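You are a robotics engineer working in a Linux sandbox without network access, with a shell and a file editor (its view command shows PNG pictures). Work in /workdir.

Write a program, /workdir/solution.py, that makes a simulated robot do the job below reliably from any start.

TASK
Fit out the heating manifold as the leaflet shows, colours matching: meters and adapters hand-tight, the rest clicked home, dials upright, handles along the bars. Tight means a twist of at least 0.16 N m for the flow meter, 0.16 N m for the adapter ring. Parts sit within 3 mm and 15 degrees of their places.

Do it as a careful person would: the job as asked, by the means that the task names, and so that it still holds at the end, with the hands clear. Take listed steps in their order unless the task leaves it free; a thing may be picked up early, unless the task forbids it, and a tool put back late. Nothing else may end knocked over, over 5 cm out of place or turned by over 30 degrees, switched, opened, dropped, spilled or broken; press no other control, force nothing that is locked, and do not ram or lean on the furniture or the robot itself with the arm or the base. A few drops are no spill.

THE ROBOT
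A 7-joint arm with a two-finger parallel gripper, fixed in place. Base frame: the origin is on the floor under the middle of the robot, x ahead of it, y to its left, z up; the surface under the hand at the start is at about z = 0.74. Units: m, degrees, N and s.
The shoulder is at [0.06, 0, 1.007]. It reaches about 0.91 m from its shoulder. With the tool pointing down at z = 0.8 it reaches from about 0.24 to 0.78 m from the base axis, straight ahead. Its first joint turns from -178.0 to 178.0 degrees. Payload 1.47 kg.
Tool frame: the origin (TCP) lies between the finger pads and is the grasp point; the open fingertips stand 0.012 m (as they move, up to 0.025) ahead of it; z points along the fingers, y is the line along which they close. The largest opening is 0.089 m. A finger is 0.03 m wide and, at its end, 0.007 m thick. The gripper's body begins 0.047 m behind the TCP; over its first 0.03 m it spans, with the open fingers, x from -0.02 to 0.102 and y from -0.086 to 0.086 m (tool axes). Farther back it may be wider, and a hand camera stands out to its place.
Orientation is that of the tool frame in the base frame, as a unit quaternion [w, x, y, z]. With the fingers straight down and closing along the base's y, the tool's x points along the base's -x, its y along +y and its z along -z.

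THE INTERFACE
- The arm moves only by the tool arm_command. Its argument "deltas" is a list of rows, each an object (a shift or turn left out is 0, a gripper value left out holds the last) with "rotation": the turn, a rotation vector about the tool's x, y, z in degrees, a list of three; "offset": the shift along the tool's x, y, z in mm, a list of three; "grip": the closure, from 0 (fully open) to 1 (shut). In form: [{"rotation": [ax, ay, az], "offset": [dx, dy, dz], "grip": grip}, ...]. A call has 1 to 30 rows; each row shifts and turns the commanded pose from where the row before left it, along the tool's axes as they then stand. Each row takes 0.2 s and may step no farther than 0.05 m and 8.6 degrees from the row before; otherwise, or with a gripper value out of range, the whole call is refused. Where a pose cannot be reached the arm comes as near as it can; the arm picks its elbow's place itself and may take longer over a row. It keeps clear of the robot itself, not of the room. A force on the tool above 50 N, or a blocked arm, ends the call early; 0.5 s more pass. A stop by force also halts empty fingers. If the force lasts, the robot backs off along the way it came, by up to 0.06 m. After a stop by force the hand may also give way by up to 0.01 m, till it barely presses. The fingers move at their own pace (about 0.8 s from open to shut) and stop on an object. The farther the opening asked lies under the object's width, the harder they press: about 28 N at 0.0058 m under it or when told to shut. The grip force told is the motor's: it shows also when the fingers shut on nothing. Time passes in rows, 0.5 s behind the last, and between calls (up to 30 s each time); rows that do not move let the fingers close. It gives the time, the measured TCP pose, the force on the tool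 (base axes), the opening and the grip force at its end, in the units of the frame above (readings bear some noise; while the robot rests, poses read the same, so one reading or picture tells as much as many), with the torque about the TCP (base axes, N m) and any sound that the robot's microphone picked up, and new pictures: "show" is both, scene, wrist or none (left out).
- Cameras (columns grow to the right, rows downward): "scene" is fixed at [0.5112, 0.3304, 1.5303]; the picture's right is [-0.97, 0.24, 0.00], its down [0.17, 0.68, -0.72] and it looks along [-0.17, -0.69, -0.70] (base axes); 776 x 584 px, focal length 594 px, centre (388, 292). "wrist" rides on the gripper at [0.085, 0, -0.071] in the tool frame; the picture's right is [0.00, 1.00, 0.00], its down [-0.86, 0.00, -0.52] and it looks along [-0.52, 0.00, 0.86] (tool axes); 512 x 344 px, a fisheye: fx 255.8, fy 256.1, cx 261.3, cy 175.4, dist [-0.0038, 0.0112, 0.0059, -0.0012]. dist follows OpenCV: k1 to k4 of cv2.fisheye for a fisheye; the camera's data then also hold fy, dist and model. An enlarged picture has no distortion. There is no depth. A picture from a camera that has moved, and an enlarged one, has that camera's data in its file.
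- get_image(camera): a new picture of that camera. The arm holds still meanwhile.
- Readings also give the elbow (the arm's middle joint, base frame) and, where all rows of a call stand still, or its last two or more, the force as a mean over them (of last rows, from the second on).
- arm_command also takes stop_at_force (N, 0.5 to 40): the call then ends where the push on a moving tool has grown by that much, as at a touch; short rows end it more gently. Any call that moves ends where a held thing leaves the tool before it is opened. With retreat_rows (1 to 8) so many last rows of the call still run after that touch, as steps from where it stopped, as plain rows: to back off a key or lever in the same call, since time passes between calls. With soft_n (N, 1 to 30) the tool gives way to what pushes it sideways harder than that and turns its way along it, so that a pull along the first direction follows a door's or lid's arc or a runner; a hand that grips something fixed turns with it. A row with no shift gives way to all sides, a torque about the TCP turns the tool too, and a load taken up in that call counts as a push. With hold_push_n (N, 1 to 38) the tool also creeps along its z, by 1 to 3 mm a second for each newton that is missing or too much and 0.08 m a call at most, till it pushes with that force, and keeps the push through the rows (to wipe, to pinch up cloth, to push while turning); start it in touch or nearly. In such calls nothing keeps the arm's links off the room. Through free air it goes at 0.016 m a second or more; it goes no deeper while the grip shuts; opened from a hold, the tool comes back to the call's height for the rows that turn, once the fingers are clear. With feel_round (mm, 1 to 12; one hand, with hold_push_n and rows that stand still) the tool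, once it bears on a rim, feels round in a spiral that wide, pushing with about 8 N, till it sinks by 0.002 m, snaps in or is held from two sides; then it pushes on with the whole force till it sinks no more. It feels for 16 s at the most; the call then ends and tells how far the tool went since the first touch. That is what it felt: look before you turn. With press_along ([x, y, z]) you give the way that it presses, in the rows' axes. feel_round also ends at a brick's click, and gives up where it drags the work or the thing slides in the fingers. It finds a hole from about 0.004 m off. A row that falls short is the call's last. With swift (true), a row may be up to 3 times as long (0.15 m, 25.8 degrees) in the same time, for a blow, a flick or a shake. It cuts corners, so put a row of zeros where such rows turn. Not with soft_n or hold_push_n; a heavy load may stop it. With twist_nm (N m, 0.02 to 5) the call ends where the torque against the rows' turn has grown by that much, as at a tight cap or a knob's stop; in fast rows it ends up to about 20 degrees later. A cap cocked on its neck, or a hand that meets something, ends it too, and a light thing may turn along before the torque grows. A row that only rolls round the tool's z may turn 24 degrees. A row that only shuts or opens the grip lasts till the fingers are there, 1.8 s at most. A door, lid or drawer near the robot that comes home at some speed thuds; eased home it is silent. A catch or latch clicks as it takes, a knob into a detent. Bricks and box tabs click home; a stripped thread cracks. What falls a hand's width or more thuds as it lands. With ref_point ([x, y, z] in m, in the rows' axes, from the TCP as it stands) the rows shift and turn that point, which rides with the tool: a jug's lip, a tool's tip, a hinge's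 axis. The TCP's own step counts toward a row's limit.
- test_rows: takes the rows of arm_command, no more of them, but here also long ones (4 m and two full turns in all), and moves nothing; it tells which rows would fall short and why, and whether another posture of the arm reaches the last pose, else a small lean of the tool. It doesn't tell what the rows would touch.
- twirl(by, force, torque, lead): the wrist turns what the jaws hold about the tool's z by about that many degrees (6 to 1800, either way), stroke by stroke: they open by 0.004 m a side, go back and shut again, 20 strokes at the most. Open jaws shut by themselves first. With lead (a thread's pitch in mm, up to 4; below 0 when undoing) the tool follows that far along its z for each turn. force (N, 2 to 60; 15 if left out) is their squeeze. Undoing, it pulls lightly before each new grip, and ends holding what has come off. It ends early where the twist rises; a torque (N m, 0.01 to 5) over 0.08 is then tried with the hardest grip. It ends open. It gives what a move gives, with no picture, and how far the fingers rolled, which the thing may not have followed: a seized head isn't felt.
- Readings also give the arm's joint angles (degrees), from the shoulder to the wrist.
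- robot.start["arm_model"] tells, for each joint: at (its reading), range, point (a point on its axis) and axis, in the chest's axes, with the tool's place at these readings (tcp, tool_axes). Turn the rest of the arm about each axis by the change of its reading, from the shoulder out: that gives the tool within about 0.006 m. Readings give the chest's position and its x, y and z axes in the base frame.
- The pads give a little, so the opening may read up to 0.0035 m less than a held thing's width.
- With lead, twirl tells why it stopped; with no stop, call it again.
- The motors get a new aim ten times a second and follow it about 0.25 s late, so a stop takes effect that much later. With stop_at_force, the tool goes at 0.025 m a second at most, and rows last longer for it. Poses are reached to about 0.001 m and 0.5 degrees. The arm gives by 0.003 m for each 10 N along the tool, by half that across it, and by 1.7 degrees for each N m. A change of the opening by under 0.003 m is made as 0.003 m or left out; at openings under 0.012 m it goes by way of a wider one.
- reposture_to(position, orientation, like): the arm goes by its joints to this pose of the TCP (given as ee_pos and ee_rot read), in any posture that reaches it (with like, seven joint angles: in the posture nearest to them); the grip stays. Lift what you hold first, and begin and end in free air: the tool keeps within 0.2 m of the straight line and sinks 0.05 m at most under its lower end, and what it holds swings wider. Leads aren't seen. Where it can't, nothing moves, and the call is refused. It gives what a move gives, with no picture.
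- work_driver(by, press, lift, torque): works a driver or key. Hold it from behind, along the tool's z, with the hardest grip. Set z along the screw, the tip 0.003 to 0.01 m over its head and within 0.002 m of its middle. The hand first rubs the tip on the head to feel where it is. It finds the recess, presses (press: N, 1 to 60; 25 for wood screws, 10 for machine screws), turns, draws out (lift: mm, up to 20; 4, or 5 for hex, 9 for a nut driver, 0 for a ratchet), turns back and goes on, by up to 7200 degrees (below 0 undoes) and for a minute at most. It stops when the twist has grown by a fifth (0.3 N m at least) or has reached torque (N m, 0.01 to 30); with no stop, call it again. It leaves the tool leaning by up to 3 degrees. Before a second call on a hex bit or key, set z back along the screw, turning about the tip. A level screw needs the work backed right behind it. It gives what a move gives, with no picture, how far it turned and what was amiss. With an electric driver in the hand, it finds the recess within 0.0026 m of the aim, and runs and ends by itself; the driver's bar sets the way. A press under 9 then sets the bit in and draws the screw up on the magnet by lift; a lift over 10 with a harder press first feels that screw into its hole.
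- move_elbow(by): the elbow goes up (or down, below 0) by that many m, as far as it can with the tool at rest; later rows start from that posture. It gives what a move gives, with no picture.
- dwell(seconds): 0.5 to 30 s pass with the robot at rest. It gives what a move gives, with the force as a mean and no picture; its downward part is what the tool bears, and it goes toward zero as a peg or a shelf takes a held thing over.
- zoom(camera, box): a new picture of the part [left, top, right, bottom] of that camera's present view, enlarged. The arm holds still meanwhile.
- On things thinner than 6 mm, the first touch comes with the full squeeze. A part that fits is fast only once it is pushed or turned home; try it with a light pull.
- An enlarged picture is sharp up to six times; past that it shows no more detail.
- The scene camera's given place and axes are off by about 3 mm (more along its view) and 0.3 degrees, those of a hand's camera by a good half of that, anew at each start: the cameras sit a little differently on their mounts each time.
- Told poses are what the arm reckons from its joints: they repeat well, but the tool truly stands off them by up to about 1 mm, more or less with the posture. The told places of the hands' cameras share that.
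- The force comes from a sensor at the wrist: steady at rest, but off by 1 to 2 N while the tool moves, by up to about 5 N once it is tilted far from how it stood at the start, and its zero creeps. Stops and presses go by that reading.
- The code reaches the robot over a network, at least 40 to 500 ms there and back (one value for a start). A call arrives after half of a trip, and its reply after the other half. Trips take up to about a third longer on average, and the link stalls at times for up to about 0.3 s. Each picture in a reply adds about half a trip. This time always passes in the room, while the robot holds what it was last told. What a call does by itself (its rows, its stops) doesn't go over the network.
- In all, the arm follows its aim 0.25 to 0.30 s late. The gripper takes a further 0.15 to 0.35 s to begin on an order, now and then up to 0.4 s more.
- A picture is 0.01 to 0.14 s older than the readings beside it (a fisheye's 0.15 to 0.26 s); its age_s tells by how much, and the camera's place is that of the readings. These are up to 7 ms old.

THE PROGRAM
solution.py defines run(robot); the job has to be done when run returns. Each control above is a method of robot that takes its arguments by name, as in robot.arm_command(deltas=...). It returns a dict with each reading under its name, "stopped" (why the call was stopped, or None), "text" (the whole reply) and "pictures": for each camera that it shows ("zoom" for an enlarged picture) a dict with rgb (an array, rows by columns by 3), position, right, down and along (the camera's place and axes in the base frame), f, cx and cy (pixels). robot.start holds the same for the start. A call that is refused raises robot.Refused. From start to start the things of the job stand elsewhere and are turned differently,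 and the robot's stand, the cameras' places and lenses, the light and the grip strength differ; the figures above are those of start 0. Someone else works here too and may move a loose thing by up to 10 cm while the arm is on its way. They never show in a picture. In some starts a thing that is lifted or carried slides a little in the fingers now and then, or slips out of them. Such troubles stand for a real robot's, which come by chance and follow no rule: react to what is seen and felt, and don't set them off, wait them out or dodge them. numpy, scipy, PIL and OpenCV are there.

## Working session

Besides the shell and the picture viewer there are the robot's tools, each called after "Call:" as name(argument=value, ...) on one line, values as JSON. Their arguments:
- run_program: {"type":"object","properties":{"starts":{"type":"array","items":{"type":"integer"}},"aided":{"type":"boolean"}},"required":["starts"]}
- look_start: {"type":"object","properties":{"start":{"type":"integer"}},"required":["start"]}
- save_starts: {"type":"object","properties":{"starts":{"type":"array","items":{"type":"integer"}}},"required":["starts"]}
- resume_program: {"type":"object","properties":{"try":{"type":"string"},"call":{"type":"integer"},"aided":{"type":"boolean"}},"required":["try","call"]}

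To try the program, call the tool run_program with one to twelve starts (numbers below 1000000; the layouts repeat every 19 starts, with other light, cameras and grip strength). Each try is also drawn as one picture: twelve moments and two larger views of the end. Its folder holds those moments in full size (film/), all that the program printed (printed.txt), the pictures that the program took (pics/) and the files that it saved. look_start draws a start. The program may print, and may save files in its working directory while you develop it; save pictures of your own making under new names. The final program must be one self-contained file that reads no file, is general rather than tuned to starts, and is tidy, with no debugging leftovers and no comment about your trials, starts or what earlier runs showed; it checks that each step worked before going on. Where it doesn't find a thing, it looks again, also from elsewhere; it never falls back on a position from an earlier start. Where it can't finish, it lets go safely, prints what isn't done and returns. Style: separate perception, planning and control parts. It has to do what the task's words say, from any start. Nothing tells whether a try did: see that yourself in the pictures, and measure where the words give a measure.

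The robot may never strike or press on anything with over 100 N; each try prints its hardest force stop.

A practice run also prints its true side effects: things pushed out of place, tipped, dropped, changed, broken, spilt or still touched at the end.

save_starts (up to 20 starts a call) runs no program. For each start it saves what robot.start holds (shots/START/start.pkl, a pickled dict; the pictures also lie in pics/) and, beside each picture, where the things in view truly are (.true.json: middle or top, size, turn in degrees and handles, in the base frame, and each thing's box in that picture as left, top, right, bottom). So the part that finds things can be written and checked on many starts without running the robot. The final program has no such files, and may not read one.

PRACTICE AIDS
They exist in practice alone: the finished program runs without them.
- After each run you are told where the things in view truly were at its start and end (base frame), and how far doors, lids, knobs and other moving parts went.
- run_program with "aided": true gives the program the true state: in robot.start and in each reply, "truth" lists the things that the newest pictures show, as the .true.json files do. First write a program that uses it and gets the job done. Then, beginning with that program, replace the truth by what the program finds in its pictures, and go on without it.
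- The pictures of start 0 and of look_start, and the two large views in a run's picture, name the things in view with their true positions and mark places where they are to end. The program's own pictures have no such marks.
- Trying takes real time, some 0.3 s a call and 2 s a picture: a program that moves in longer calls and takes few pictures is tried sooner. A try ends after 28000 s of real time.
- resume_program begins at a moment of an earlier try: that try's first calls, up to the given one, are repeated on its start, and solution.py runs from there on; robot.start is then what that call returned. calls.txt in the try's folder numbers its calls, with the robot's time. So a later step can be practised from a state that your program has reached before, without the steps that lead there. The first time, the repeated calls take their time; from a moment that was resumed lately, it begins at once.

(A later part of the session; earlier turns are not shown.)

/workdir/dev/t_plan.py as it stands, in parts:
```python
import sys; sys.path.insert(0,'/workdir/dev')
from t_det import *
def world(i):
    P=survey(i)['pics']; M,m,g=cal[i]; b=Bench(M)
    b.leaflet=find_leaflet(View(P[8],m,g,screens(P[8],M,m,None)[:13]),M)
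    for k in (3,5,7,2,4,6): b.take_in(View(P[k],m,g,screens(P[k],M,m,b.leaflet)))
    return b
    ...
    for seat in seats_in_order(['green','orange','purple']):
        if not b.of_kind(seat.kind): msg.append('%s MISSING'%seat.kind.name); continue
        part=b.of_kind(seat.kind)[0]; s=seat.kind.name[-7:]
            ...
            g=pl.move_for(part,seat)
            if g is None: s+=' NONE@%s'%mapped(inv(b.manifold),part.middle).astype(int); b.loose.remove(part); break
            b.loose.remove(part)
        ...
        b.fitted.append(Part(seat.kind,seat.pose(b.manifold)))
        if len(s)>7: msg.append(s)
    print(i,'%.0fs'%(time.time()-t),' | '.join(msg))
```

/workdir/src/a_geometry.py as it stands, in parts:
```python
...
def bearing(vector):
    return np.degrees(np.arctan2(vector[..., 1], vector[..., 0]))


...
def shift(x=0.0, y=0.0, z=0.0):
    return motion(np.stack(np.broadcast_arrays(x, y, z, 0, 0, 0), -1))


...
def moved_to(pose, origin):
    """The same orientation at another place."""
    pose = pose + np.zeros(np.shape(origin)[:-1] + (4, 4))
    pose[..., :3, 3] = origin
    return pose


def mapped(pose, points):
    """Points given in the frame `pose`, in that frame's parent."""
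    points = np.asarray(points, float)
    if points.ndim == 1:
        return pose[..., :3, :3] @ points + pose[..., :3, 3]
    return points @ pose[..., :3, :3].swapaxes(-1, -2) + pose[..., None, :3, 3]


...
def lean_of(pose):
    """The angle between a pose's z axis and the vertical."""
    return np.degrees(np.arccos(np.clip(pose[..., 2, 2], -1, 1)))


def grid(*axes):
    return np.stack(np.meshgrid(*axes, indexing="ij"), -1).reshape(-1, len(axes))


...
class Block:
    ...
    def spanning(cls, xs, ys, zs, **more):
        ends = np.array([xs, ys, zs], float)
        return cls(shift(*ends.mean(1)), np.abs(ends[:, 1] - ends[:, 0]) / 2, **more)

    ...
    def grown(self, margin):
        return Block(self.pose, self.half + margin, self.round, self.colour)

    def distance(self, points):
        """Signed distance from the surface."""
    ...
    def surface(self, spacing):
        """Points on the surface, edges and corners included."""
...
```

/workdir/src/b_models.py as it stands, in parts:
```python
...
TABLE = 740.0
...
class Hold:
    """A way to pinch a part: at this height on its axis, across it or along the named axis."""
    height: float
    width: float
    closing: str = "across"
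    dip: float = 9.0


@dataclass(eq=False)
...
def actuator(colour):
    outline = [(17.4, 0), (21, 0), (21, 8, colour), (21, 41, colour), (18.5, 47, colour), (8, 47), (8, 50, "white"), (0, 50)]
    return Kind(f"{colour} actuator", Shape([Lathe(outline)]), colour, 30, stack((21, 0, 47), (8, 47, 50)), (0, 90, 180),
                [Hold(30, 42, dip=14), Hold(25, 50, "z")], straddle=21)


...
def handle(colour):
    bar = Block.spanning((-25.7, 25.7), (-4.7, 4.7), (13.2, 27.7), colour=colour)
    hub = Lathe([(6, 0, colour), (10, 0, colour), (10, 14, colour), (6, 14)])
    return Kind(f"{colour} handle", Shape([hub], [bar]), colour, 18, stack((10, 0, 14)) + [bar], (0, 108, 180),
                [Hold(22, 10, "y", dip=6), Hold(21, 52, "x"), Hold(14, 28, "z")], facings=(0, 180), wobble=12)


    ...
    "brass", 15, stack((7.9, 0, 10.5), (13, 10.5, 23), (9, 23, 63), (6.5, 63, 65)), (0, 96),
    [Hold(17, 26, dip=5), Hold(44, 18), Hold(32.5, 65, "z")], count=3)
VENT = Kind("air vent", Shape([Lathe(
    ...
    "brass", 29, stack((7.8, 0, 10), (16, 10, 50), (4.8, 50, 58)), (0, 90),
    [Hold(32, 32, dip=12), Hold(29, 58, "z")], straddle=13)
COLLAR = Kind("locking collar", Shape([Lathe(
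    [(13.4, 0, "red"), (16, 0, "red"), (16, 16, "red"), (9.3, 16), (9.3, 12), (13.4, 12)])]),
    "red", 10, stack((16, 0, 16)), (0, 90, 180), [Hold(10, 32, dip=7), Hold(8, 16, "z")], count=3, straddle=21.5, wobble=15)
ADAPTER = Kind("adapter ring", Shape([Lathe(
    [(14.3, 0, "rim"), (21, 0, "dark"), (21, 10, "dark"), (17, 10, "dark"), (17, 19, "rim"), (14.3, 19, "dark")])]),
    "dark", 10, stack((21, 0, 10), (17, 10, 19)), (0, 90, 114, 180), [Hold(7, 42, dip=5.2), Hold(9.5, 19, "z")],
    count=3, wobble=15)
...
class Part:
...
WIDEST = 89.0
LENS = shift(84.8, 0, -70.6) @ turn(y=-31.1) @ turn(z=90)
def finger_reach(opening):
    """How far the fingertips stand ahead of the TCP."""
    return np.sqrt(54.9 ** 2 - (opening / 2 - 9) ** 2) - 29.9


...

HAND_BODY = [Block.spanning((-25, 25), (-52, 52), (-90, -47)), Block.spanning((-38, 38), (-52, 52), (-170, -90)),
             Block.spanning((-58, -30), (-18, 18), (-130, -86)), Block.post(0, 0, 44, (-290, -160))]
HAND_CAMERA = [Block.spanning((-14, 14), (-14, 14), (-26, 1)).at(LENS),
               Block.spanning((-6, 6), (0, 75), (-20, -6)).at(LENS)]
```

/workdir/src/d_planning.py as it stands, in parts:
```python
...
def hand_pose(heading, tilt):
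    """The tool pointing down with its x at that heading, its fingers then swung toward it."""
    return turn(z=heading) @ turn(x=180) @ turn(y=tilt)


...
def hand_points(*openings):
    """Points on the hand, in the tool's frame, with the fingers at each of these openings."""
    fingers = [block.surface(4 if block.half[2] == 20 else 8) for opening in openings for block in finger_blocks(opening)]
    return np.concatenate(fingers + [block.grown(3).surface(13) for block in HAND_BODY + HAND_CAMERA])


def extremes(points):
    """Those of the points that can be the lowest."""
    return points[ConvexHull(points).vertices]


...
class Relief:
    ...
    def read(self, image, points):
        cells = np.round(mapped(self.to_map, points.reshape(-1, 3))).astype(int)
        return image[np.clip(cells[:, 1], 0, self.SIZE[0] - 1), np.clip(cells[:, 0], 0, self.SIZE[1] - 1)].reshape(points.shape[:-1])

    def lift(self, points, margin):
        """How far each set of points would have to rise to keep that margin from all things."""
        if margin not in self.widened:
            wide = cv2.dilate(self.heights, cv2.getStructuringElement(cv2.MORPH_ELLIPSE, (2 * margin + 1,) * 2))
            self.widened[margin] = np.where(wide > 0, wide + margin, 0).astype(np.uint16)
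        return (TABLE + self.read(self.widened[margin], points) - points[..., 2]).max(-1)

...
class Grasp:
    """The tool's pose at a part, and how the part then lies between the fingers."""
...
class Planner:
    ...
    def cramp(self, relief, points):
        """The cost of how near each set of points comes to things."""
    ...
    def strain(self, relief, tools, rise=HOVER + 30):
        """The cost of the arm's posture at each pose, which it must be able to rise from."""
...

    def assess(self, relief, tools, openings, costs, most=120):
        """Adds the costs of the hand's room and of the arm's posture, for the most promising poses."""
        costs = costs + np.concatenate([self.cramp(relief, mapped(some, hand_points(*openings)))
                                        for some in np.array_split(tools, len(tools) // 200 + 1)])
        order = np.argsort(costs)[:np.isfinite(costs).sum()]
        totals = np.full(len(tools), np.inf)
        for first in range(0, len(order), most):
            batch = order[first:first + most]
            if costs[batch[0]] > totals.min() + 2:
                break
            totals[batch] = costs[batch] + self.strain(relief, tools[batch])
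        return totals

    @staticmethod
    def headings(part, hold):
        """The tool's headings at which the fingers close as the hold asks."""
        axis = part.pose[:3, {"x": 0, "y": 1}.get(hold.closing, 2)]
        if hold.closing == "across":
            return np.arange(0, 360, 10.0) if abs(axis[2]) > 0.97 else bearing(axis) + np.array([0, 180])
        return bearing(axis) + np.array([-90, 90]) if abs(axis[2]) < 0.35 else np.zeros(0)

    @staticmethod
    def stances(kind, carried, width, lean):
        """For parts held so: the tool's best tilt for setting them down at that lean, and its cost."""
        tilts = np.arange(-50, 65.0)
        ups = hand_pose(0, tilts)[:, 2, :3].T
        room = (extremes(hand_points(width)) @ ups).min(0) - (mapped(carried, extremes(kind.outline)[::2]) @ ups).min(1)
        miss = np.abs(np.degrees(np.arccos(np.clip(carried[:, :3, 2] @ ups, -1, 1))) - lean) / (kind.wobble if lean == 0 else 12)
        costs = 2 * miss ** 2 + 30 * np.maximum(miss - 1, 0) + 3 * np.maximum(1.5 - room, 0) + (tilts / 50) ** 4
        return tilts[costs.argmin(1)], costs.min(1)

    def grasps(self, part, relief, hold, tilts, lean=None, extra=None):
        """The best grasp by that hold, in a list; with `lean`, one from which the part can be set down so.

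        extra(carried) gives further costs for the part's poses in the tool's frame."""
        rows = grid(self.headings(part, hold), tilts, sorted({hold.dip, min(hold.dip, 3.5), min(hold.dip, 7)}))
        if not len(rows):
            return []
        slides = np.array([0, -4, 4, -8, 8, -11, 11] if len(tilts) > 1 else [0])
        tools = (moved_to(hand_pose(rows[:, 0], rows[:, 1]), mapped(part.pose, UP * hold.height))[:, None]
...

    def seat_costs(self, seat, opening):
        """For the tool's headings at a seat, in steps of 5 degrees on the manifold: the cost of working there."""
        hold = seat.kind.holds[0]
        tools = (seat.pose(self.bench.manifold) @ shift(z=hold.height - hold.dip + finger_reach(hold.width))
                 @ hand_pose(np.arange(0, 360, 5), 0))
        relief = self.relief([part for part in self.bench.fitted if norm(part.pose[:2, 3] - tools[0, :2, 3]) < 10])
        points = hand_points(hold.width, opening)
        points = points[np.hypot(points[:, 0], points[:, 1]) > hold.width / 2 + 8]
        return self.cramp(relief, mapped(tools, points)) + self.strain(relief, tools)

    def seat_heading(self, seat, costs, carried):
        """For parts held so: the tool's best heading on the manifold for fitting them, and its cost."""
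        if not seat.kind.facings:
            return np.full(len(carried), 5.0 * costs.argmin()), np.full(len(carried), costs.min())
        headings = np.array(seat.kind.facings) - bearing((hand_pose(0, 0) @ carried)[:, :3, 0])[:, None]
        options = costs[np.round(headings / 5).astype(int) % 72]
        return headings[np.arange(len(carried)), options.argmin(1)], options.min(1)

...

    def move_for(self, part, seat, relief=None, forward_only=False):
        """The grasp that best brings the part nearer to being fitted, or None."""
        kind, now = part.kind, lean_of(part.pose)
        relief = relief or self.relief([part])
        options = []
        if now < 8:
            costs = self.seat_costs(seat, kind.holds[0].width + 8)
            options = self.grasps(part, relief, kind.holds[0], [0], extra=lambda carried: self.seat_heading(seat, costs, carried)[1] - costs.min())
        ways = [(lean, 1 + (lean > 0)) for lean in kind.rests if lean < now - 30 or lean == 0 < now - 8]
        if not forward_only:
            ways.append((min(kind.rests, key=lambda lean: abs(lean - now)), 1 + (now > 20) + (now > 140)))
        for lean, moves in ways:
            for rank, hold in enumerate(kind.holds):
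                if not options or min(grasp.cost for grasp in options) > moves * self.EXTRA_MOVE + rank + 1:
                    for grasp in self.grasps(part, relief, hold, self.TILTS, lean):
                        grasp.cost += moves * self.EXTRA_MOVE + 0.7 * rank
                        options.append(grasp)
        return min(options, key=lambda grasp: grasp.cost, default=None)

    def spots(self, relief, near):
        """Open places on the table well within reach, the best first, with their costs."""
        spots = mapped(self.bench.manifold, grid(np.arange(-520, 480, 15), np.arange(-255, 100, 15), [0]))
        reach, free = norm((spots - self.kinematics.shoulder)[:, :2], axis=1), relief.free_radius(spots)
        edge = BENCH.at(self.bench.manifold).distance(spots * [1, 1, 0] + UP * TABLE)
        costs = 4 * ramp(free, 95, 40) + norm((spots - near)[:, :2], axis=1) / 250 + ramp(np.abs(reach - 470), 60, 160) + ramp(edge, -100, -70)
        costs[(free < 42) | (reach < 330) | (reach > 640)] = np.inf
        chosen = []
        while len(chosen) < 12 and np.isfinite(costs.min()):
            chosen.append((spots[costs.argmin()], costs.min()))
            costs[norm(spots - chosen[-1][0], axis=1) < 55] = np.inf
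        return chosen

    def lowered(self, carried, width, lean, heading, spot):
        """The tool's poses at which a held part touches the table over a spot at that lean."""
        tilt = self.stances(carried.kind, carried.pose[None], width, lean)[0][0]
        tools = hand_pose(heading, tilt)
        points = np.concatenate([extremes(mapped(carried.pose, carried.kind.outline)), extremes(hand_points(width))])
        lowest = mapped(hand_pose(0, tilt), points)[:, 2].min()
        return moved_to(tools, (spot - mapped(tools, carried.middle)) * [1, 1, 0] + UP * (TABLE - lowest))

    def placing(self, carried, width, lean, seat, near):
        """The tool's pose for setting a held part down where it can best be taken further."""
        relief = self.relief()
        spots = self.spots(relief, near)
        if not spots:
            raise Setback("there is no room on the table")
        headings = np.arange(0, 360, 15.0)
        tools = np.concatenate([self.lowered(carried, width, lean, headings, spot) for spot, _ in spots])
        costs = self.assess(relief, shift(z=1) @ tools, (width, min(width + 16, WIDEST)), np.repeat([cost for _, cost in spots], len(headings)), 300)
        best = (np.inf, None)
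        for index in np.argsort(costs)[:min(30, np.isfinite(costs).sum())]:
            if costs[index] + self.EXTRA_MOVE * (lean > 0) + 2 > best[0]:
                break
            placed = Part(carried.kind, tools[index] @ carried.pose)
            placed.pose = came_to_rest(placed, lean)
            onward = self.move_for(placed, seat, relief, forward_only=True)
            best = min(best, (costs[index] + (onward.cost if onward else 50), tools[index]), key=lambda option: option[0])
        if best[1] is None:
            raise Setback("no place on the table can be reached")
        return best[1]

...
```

```bash
cd /workdir; python3 - <<'E'
s=open('src/d_planning.py').read()
old=s[s.index("    def grasps(self, part, relief, hold"):s.index("    def seat_costs(")]
new='''    def pinches(self, part, hold, tilts, lean=None):
        """The tool's poses for taking a part by that hold off a bare table, and their costs.

        With `lean`, it has to be possible to set the part down so."""
        rows = grid(self.headings(part, hold), tilts, sorted({hold.dip, min(hold.dip, 3.5), min(hold.dip, 7)}))
        if not len(rows):
            return np.zeros((0, 4, 4)), np.zeros(0)
        slides = np.array([0, -4, 4, -8, 8, -11, 11] if len(tilts) > 1 else [0])
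        tools = (moved_to(hand_pose(rows[:, 0], rows[:, 1]), mapped(part.pose, UP * hold.height))[:, None]
                 @ shift(x=slides, z=rows[:, 2:] - finger_reach(hold.width)))
        costs = 0.012 * slides ** 2 + 7 * (1 / rows[:, 2:] - 1 / hold.dip) + (rows[:, 1:2] / 50) ** 2
        costs[mapped(tools, extremes(hand_points(hold.width)))[..., 2].min(-1) < TABLE + 1.5] = np.inf
        fine = np.isfinite(costs)
        if lean is not None and abs(lean - lean_of(part.pose)) > 20 and fine.any():
            costs[fine] += self.stances(part.kind, inv(tools[fine]) @ part.pose, hold.width, lean)[1]
        tools, costs = tools[np.arange(len(rows)), costs.argmin(1)], costs.min(1)
        return tools[costs < 15], costs[costs < 15]

    def best_grasp(self, part, relief, hold, tools, costs):
        """The best of these pinches among the things round the part; its cost is infinite if none will do."""
        eyes = (shift(z=self.HOVER) @ tools @ LENS)[:, None, :3, 3]
        costs = costs + 3 * (relief.lift(part.middle + (eyes - part.middle) * np.linspace(0.1, 1, 40)[:, None], 3) > 0)
        options = []
        for gap, cost in ((8, 0), (5, 0.8), (3, 2.5)):
            opening = min(hold.width + 2 * gap, WIDEST)
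            fingers = mapped(inv(part.pose) @ tools, hand_points(opening)[hand_points(opening)[:, 2] > -50][::2])
            touching = np.min([block.distance(fingers).min(1) for block in part.kind.hull], 0) < 1.5
            totals = self.assess(relief, tools, (hold.width, opening), np.where(touching, np.inf, costs + cost))
            best = totals.argmin()
            options.append(Grasp(tools[best], Part(part.kind, inv(tools[best]) @ part.pose), hold, opening, totals[best]))
            if totals[best] < costs.min() + cost + 1.5:
                break
        return min(options, key=lambda grasp: grasp.cost)

'''
s=s.replace(old,new)
old=s[s.index("    def move_for("):s.index("    def spots(")]
new='''    def move_for(self, part, seat, relief=None, forward_only=False):
        """The grasp that best brings the part nearer to being fitted, or None.

        It is taken to its seat, or set down more upright, or just shifted to an easier place."""
        kind, now = part.kind, lean_of(part.pose)
        relief = relief or self.relief([part])
        ways = []
        if now < 8:
            tools, costs = self.pinches(part, kind.holds[0], [0])
            at_seat = self.seat_costs(seat, kind.holds[0].width + 8)
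            if len(tools):
                ways.append((kind.holds[0], None, tools, costs + self.seat_heading(seat, at_seat, inv(tools) @ part.pose)[1] - at_seat.min()))

        def add_ways(lean, further):
            for rank, hold in enumerate(kind.holds):
                tools, costs = self.pinches(part, hold, self.TILTS, lean)
                if len(tools):
                    ways.append((hold, lean, tools, costs + further + self.EXTRA_MOVE + 0.7 * rank))

        def best_of(ways, best):
            for hold, lean, tools, costs in sorted(ways, key=lambda way: way[3].min()):
                if costs.min() + 0.5 < (best.cost if best else np.inf):
                    grasp = self.best_grasp(part, relief, hold, tools, costs)
                    if grasp.cost < (best.cost if best else np.inf):
                        best, grasp.lean = grasp, lean
            return best

        for lean in kind.rests:
            if lean < now - 30 or lean == 0 and now >= 8:
                add_ways(lean, 8 * (lean > 0))
        best = best_of(ways, None)
        ideal = min([costs.min() for *_, costs in ways] + [10])
        if not forward_only and (best is None or best.cost > ideal + self.EXTRA_MOVE):
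            ways = []
            add_ways(min(kind.rests, key=lambda lean: abs(lean - now)), ideal)
            best = best_of(ways, best)
        return best

'''
s=s.replace(old,new)
s=s.replace('''        points = hand_points(hold.width, opening)
        points = points[np.hypot(points[:, 0], points[:, 1]) > hold.width / 2 + 8]
        return self.cramp(relief, mapped(tools, points)) + self.strain(relief, tools)''','''        points = hand_points(hold.width, opening)
        points = np.where(points[:, 2:] > 15, points - 4 * UP, points)[np.hypot(points[:, 0], points[:, 1]) > 16]
        return self.cramp(relief, mapped(tools, points)) + self.strain(relief, tools)''')
s=s.replace('''            if costs[index] + self.EXTRA_MOVE * (lean > 0) + 2 > best[0]:
                break''','''            if costs[index] + (self.EXTRA_MOVE + 3.5) * (lean > 0) + 1.5 > best[0]:
                break''')
open('src/d_planning.py','w').write(s)
E
sed -i 's/for k in (3,5,7,2,4,6)/for k in (3,5,7)/' dev/t_plan.py; rm dev/worlds.pkl; python3 dev/t_plan.py 0 1 2 3 4 5 6 7 8 9 10 11 12 13 14 15 16 17 18 | sed 's/np.float64//g; s/| [a-z ]* MISSING//g' | cut -c1-420
```

```text
0 16s w meter z65>96(16>5 c12.7) a26>0(-32>63 c8.9) sweep ((240.0), (-60.0)) | w meter z65>96(-32>-9 c15.3) a26>0(52>-43 c7.3) sweep ((235.0), (-65.0)) | w meter a26>96(-4>9 c10.2) a26>0(56>-38 c7.1) sweep ((230.0), (-70.0)) |  collar a32>0(4>4 c4.2) |  collar a32>0(16>16 c5.2) | er ring sweep ((240.0), (110.0)) | er ring sweep ((40.0), (-70.0)) | er ring sweep ((70.0), (-75.0))  | ir vent a32>90(-8>-8 c10.2) a32>0(-
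1 17s w meter a26>0(-28>64 c9.2) | w meter a26>96(-16>-16 c10.3) a26>0(64>-32 c8.5)  |  collar a32>0(24>24 c10.3) |  collar a32>0(28>27 c5.7)  | er ring a42>0(8>8 c5.0)  | ir vent a32>90(20>20 c10.7) a32>0(48>-42 c6.5) | mometer a38>0(4>4 c4.1) |  handle z28>108(0>-23 c15.4) z28>108(-4>-2 c15.6) z28>108(-4>-2 c15.6) x52>0(60>-45 c8.5) |  handle x52>0(56>-44 c10.7)
2 14s w meter a26>0(-32>63 c9.2) | w meter z65>96(-4>-1 c11.6) a26>0(60>-36 c6.6) | w meter NONE@[182  -2  11] |  collar a32>0(-4>-4 c4.3) |  collar a32>0(-8>-8 c5.5) | er ring a42>0(12>12 c5.6)  | ir vent a32>90(-12>-12 c12.3) a32>0(40>-50 c7.5) | mometer a38>0(-24>-24 c4.8) |  handle x52>108(0>12 c15.6) x52>0(64>-41 c10.1) 
3 15s w meter a26>0(56>-38 c7.3) | w meter a26>0(60>-36 c6.3) | w meter a18>0(-44>52 c9.5) |  collar a32>0(4>4 c4.1) |  collar a32>0(-4>-4 c20.1) | er ring a42>0(8>8 c5.0)  | ctuator a42>0(20>20 c4.3)  | mometer a38>0(4>4 c7.1) | mometer a38>0(24>24 c4.4) |  handle z28>108(0>-23 c15.4) z28>108(-4>-2 c15.6) z28>108(-4>-2 c15.6) x52>0(60>-45 c8.5) |  handle NONE@[-87 110   9]
4 15s w meter a26>96(16>16 c10.1) a26>0(60>-36 c6.8) | w meter a18>96(20>20 c11.9) a26>0(60>-36 c7.5) | w meter a26>96(0>0 c10.0) a26>0(60>-36 c6.7) |  collar fit8.2   | ctuator a42>0(16>16 c4.2) | ir vent a32>0(-24>64 c8.0) | mometer a38>0(-16>-16 c5.0) | mometer a38>0(4>4 c4.1) |  handle z28>108(-12>-6 c17.9) x52>0(64>-35 c9.9) |  handle z28>108(0>-23 c15.7) z28>108(-12>-10 c15.7) z28>108(-12>-15 c15.7) z28>108(-12
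5 13s w meter a26>96(8>8 c10.1) a26>0(60>-36 c6.9) | w meter a26>0(56>-38 c8.1) | w meter a26>0(-32>63 c7.8) |  collar a32>0(-4>-4 c5.3) |  collar a32>0(4>4 c4.1)  | ctuator a42>0(24>24 c4.4)  | ir vent a32>0(40>-50 c7.3)  |  handle x52>108(8>20 c15.7) x52>0(64>-41 c10.1) |  handle x52>108(-8>-20 c16.6) x52>0(64>-41 c10.6)
6 10s w meter a26>0(-32>63 c8.5) | w meter a26>0(52>-43 c6.9) | w meter a26>0(-32>63 c10.2) |  collar a32>0(12>12 c5.2) | er ring a42>0(44>41 c7.1)  |  handle z28>108(0>-23 c15.4) z28>108(-4>-2 c15.6) z28>108(-4>-2 c15.6) x52>0(60>-45 c8.4) |  handle x52>108(-16>-8 c17.5) x52>0(64>-41 c10.4)
7 9s w meter z65>96(28>8 c12.8) a26>0(-32>63 c7.8) | w meter a26>96(-4>-4 c10.0) a26>0(-32>63 c7.8) | w meter a26>96(4>4 c10.0) a26>0(60>-36 c6.7) |  collar a32>0(12>12 c5.2) | ctuator a42>0(24>24 c4.4) | ir vent a32>0(-44>46 c7.2) |  handle x52>0(52>-44 c13.7) 
8 16s w meter a26>0(52>-43 c6.8) | w meter a26>0(56>-38 c7.1) | w meter a26>96(4>4 c10.0) a26>0(52>-43 c6.8) |  collar a32>0(28>27 c5.7) | er ring a42>0(-16>-16 c6.7) | er ring NONE@[-65  92  20]  | ctuator a42>0(16>16 c4.2) | ir vent a32>90(-4>-4 c12.2) a32>0(-40>50 c6.5)  |  handle z28>108(0>-23 c15.4) z28>108(-4>-2 c15.6) z28>108(-4>-2 c15.6) x52>0(-44>59 c8.9) 
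9 14s w meter a26>0(60>-36 c7.3) | w meter z65>96(-32>-9 c17.8) a26>0(60>-36 c6.8)  |  collar a32>0(8>8 c4.3) | er ring a42>0(28>27 c6.6) | ctuator a42>0(24>24 c4.4) | ir vent a32>0(-44>46 c6.3) | mometer a38>0(12>12 c4.2) |  handle NONE@[-165  101    8] |  handle z28>108(0>23 c15.3) z28>108(0>0 c15.6) z28>108(0>0 c15.6) z28>108(0>0 c15.6) z28>108(0>0 c15.6)
10 12s w meter z65>96(16>5 c31.5) a26>0(-36>59 c7.4) | w meter z65>96(32>9 c12.9) a26>0(-36>59 c7.4) | w meter NONE@[180  78  11] |  collar a32>0(4>4 c4.1) |  collar a32>0(-8>-8 c5.1) | er ring a42>0(12>12 c5.6)  | ctuator a42>0(12>12 c4.2) | ir vent a32>0(-44>46 c7.2) |  handle NONE@[-69 101   9] |  handle x52>0(64>-41 c10.2)
11 18s w meter a26>96(0>0 c10.0) a26>0(60>-36 c8.4) | w meter a26>0(-36>59 c7.7)  |  collar a32>0(8>8 c4.3) | er ring a42>0(24>24 c6.5) | ctuator a42>0(4>4 c4.1) | ir vent a32>0(-44>46 c6.3) | mometer a38>0(4>4 c4.1) | mometer a38>0(24>24 c4.4) |  handle z28>108(0>-23 c15.4) z28>108(-4>-2 c15.6) z28>108(-4>-2 c15.6) x52>0(-44>59 c8.9) 
12 20s w meter a26>0(-36>59 c8.0) | w meter z65>96(-4>-1 c17.2) a26>0(52>-43 c7.0)  |  collar a32>0(36>35 c8.8) | er ring a42>0(20>20 c6.4) | er ring a42>0(-4>-4 c5.8) | ctuator a42>0(8>8 c4.2) | ir vent a32>0(-32>58 c7.3) | mometer a38>0(4>4 c4.1) | mometer a38>0(-16>-16 c7.1) |  handle z28>108(0>-23 c16.5) z28>108(-20>-28 c15.8) z28>108(-20>-10 c15.8) z28>108(-12>-15 c15.7) z28>108(-12>-7 c15.7) |  handle z28>108(4
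13 15s w meter a26>96(12>12 c10.1) a26>0(56>-38 c7.0) | w meter a26>0(52>-43 c6.8) | w meter a26>96(0>0 c10.0) a26>0(60>-36 c7.9)  | er ring a42>0(12>12 c5.6) | ir vent a32>90(0>0 c10.2) a32>0(-36>54 c6.5)  | mometer fit5.3 |  handle z28>108(12>6 c16.4) x52>0(64>-35 c10.0) |  handle z28>108(0>23 c15.4) z28>108(0>0 c15.6) z28>108(0>0 c15.6) z28>108(0>0 c15.6) z28>108(0>0 c15.6)
14 15s w meter a26>96(20>20 c10.2) a26>0(60>-36 c6.5) | w meter a26>96(-4>-4 c10.9) a26>0(-36>59 c8.7) | w meter z65>96(16>5 c14.8) a26>0(-32>63 c7.3) |  collar a32>0(8>8 c4.3) |  collar a32>0(-8>-8 c5.4)   | ctuator a42>0(4>4 c4.1) | ir vent a32>90(0>0 c10.2) a32>0(-44>46 c6.3) | mometer a38>0(8>8 c4.2) | mometer a38>0(4>4 c4.1)  |  handle NONE@[-94 104   8]
15 13s w meter a18>96(12>12 c11.2) a26>0(60>-36 c7.0) | w meter a26>96(8>8 c10.1) a26>0(52>-43 c7.3)  |  collar a32>0(8>8 c4.4)  | er ring a42>0(24>24 c6.5) | er ring a42>0(-4>-4 c5.8)  | ir vent a32>0(-44>46 c6.3) |  handle x52>0(56>-44 c11.9) |  handle z28>108(0>-23 c15.3) z28>108(-4>-2 c15.6) z28>108(-4>-2 c15.6) x52>0(64>-42 c8.4)
16 17s w meter a26>96(-4>-4 c10.0) a26>0(52>-43 c7.0) | w meter a26>96(-8>-8 c10.4) a26>0(60>-36 c8.3)  |  collar a32>0(16>16 c5.2) | er ring a42>0(36>35 c6.8) | ctuator a42>0(4>4 c4.1) | ir vent a32>90(4>4 c10.2) a32>0(-44>46 c6.5) | mometer a38>0(8>8 c4.2) | mometer a38>0(-28>-28 c4.6)  |  handle z28>108(4>23 c15.5) x52>0(-44>59 c8.9)
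17 22s w meter a26>96(-16>-16 c10.9) a26>0(60>-36 c8.2)   |  collar a32>0(-28>-27 c6.1) | ctuator a42>0(24>24 c4.4) | ctuator a42>0(8>8 c4.2) | ctuator a42>0(4>4 c4.1) | ir vent a32>90(4>4 c10.1) a32>0(-44>46 c6.3) | mometer a38>0(12>12 c5.3) |  handle z28>108(0>-23 c16.0) z28>108(-16>-19 c15.8) z28>108(-16>-12 c15.8) z28>108(-8>-4 c16.1) x52>0(-44>59 c8.9) 
18 15s w meter a26>0(56>-38 c7.2) | w meter a26>96(0>0 c10.0) a26>0(-36>59 c9.0) | w meter a26>96(-4>-4 c10.0) a26>0(-36>59 c7.4) |  collar a32>0(4>4 c4.1) | er ring a42>0(4>4 c4.8) | er ring a42>0(-8>-8 c6.0)  | ir vent a32>0(60>-30 c6.4) |  handle z28>108(44>20 c17.6) z28>108(0>0 c15.6) z28>108(0>0 c15.6) z28>108(0>0 c15.6) z28>108(0>0 c15.6) |  handle x52>0(56>-44 c11.9)
```

```bash
cd /workdir; python3 - <<'E'
s=open('src/b_models.py').read()
s=s.replace('''    dip: float = 9.0

''','''    dip: float = 9.0    # how far the fingertips should reach past that point
    cost: float = 0.0
    side: float = 0.0   # how far the point lies off the axis, along x

    @property
    def point(self):
        return np.array([self.side, 0, self.height])

''')
s=s.replace('Hold(25, 50, "z")','Hold(25, 50, "z", cost=2)')
s=s.replace('''[Hold(22, 10, "y", dip=6), Hold(21, 52, "x"), Hold(14, 28, "z")], facings''','''[Hold(22, 10, "y", dip=6), Hold(21, 52, "x", dip=7), Hold(14, 28, "z", cost=3), Hold(4, 20, "x", cost=4),
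                 Hold(20.5, 15, "z", cost=3, side=21), Hold(20.5, 15, "z", cost=3, side=-21)], facings''')
s=s.replace('Hold(44, 18), Hold(32.5, 65, "z")','Hold(44, 18, cost=0.7), Hold(32.5, 65, "z", cost=1.5)').replace('Hold(29, 58, "z")','Hold(29, 58, "z", cost=1.5)')
s=s.replace('Hold(8, 16, "z")','Hold(8, 16, "z", cost=2)').replace('Hold(9.5, 19, "z")','Hold(9.5, 19, "z", cost=2)')
s=s.replace('Block.spanning((-25, 25), (-52, 52), (-90, -47))','Block.spanning((-21, 21), (-52, 52), (-90, -47))')
open('src/b_models.py','w').write(s)

s=open('src/d_planning.py').read()
s=s.replace('''    return np.concatenate(fingers + [block.grown(3).surface(13) for block in HAND_BODY + HAND_CAMERA])''','''    return np.concatenate(fingers + [block.grown(1).surface(12) for block in HAND_BODY] + [block.grown(4).surface(9) for block in HAND_CAMERA])''')
old=s[s.index("    def assess("):s.index("    @staticmethod\n    def headings")]
new='''    def assess(self, relief, tools, openings, costs, part=None):
        """Adds the costs of the hand's room and of the arm's posture, as far as a pose may still be the best."""
        points = hand_points(*openings)
        fingers = hand_points(max(openings))
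        fingers = fingers[fingers[:, 2] > -50][::2]
        order = np.argsort(costs)[:np.isfinite(costs).sum()]
        totals = np.full(len(tools), np.inf)
        for batch in np.array_split(order, len(order) // 150 + 1):
            if not len(batch) or costs[batch[0]] > totals.min():
                break
            sums = costs[batch] + self.cramp(relief, mapped(tools[batch], points))
            for block in part.kind.hull if part else ():
                sums[block.at(part.pose).distance(mapped(tools[batch], fingers)).min(1) < 1.5] = np.inf
            fine = np.isfinite(sums)
            if fine.any():
                totals[batch[fine]] = sums[fine] + self.strain(relief, tools[batch[fine]])
        return totals

'''
s=s.replace(old,new)
old=s[s.index("        rows = grid(self.headings(part, hold), tilts"):s.index("    def seat_costs(")]
new='''        headings = self.headings(part, hold)
        slides = [0] if len(tilts) == 1 else [-8, 0, 8] if len(headings) > 2 else [-11, -8, -4, 0, 4, 8, 11]
        if not len(headings):
            return np.zeros((0, 4, 4)), np.zeros(0)
        heading, tilt, slide, dip = grid(headings, tilts, slides, np.unique(np.minimum([3.5, 5.5, 7.5, 20], hold.dip))).T
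        tools = moved_to(hand_pose(heading, tilt), mapped(part.pose, hold.point)) @ shift(x=slide, z=dip - finger_reach(hold.width))
        costs = hold.cost + 0.012 * slide ** 2 + 7 * (1 / dip - 1 / hold.dip) + (tilt / 50) ** 2
        fine = mapped(tools, extremes(hand_points(hold.width)))[..., 2].min(-1) > TABLE + 1.5
        tools, costs = tools[fine], costs[fine]
        if lean is not None and abs(lean - lean_of(part.pose)) > 20:
            costs += self.stances(part.kind, inv(tools) @ part.pose, hold.width, lean)[1]
        return tools[costs < 15], costs[costs < 15]

    def best_grasp(self, part, relief, hold, tools, costs):
        """The best of these pinches among the things round the part; its cost is infinite if none will do."""
        eyes = (shift(z=self.HOVER) @ tools @ LENS)[:, None, :3, 3]
        costs = costs + 3 * (relief.lift(part.middle + (eyes - part.middle) * np.linspace(0.1, 1, 40)[:, None], 3) > 0)
        options = []
        for gap, cost in ((8, 0), (5, 0.8), (3, 2.5)):
            opening = min(hold.width + 2 * gap, WIDEST)
            totals = self.assess(relief, tools, (hold.width, opening), costs + cost, part)
            best = totals.argmin()
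            options.append(Grasp(tools[best], Part(part.kind, inv(tools[best]) @ part.pose), hold, opening, totals[best]))
            if totals[best] < costs.min() + cost + 1.5:
                break
        return min(options, key=lambda grasp: grasp.cost)

'''
s=s.replace(old,new)
s=s.replace('''            for rank, hold in enumerate(kind.holds):''','''            for hold in kind.holds:''').replace(' + self.EXTRA_MOVE + 0.7 * rank))',' + self.EXTRA_MOVE))')
s=s.replace('''        costs = 2 * miss ** 2 + 30''','''        if kind.shape.blocks:
            miss += np.degrees(np.abs(carried[:, :3, 0] @ ups)) / 8
        costs = 2 * miss ** 2 + 30''')
s=s.replace('''np.repeat([cost for _, cost in spots], len(headings)), 300)''','''np.repeat([cost for _, cost in spots], len(headings)))''')
open('src/d_planning.py','w').write(s)
s=open('dev/t_plan.py').read()
s=s.replace("if len(s)>7: msg.append(s)","if len(s)>7 and ('NONE' in s or s.count('>')>4 or any(float(c)>17 for c in re.findall(r'(?:c|fit)([0-9.]+)',s)) or 'fit' in s): msg.append(s)").replace("from t_det import *","from t_det import *\nimport re").replace("msg.append('%s MISSING'%seat.kind.name); ","")
s=s.replace("s+=' NONE@%s'%mapped(inv(b.manifold),part.middle).astype(int);","s+=' NONE@%s h%.0f'%(mapped(inv(b.manifold),part.middle).astype(int),bearing((inv(b.manifold)@part.pose)[:3,2])); ff=b.fitted; b.fitted=[]; g=pl.move_for(part,seat); s+=' early:%s'%(g and round(g.cost,1)); b.fitted=ff;")
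open('dev/t_plan.py','w').write(s)
E
python3 dev/t_plan.py 0 1 2 3 4 5 6 7 8 9 > /tmp/a.txt & sleep 1; python3 dev/t_plan.py 10 11 12 13 14 15 16 17 18 > /tmp/b.txt; wait; cat /tmp/a.txt /tmp/b.txt | cut -c1-300
```

```text
0 69s  handle z28>108(48>40 c18.7) x52>0(-44>55 c10.0)
1 89s 
2 54s w meter z65>96(-36>-10 c22.8) a26>0(60>-36 c6.6)
3 104s  handle x20>108(4>0 c22.8) x52>0(64>-41 c9.2)
4 37s  handle z15>108(0>7 c17.1) x52>0(64>-43 c8.9)
5 39s 
6 44s er ring NONE@[304 222   9] h1 early:None
7 40s 
8 46s er ring a42>90(-16>-16 c30.5) a42>0(-32>49 c8.8)
9 14s w meter z65>96(-32>-9 c17.9) a26>0(60>-36 c6.8) | er ring NONE@[429 152   9] h-2 early:None |  handle z15>108(0>7 c17.8) x52>0(64>-43 c9.0)
10 61s w meter z65>96(0>0 c23.5) a26>0(60>-36 c6.6) | w meter z65>96(-16>-5 c29.1) a26>0(60>-36 c6.6) |  handle x52>108(-4>2 c22.6) x52>0(64>-41 c9.6)
11 53s er ring NONE@[495  75   9] h75 early:None
12 66s er ring NONE@[408 192   9] h47 early:None
13 42s 
14 72s 
15 29s er ring NONE@[275 181   9] h-32 early:None
16 53s er ring NONE@[419 186   8] h-150 early:None
17 72s 
18 65s  handle z28>108(40>32 c18.4) x52>0(-44>55 c10.0)
```

```bash
cd /workdir; wc -l src/*.py; python3 - <<'E'
s=open('src/d_planning.py').read()
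s=s.replace('''[-8, 0, 8] if len(headings) > 2 else [-11, -8, -4, 0, 4, 8, 11]''','''[-11, -6, 0, 6, 11] if len(headings) > 2 else [-11, -8, -4, 0, 4, 8, 11]''')
open('src/d_planning.py','w').write(s)
E
python3 -m cProfile -s tottime dev/t_plan.py 6 2>&1 | head -32 | cut -c1-160
```

```text
  262 src/a_geometry.py
  249 src/b_models.py
  515 src/c_perception.py
  372 src/d_planning.py
 1398 total
6 16s 
         7934654 function calls (7918366 primitive calls) in 16.306 seconds

   Ordered by: internal time

   ncalls  tottime  percall  cumtime  percall filename:lineno(function)
    58140    2.073    0.000    2.092    0.000 sol.py:79(mapped)
      354    1.134    0.003    1.134    0.003 {dilate}
    94418    1.110    0.000    1.232    0.000 sol.py:47(motion)
     5521    0.915    0.000    0.961    0.000 _linalg.py:1689(svd)
     1456    0.768    0.001    0.951    0.001 sol.py:1047(extremes)
     5750    0.738    0.000    4.364    0.001 sol.py:1069(forward)
   162117    0.615    0.000    0.871    0.000 _stride_tricks_impl.py:340(_broadcast_to)
    54988    0.608    0.000    0.608    0.000 {method 'reduce' of 'numpy.ufunc' objects}
     2043    0.607    0.000    3.617    0.002 sol.py:1119(lift)
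   113428    0.579    0.000    0.679    0.000 shape_base.py:380(stack)
     5520    0.456    0.000    1.832    0.000 sol.py:58(steps_of)
     2052    0.420    0.000    1.807    0.001 sol.py:1115(read)
      230    0.394    0.002    7.402    0.032 sol.py:1079(solve)
      437    0.304    0.001    1.159    0.003 sol.py:1205(stances)
   101475    0.296    0.000    1.471    0.000 _stride_tricks_impl.py:481(broadcast_arrays)
     8120    0.259    0.000    0.326    0.000 _linalg.py:557(inv)
    11977    0.238    0.000    0.255    0.000 _methods.py:98(_clip)
     5520    0.217    0.000    0.267    0.000 _linalg.py:382(solve)
    64521    0.183    0.000    0.183    0.000 {method 'astype' of 'numpy.ndarray' objects}
      453    0.180    0.000    0.214    0.000 sol.py:128(distance)
   761740    0.172    0.000    0.172    0.000 {built-in method numpy.array}
    40800    0.160    0.000    0.184    0.000 sol.py:72(moved_to)
   101475    0.154    0.000    0.166    0.000 _stride_tricks_impl.py:413(_broadcast_shape)
    88/85    0.138    0.002    0.144    0.002 {built-in method _imp.create_dynamic}
     5520    0.127    0.000    0.317    0.000 numeric.py:1556(cross)
    48558    0.124    0.000    2.339    0.000 sol.py:68(turn)
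```

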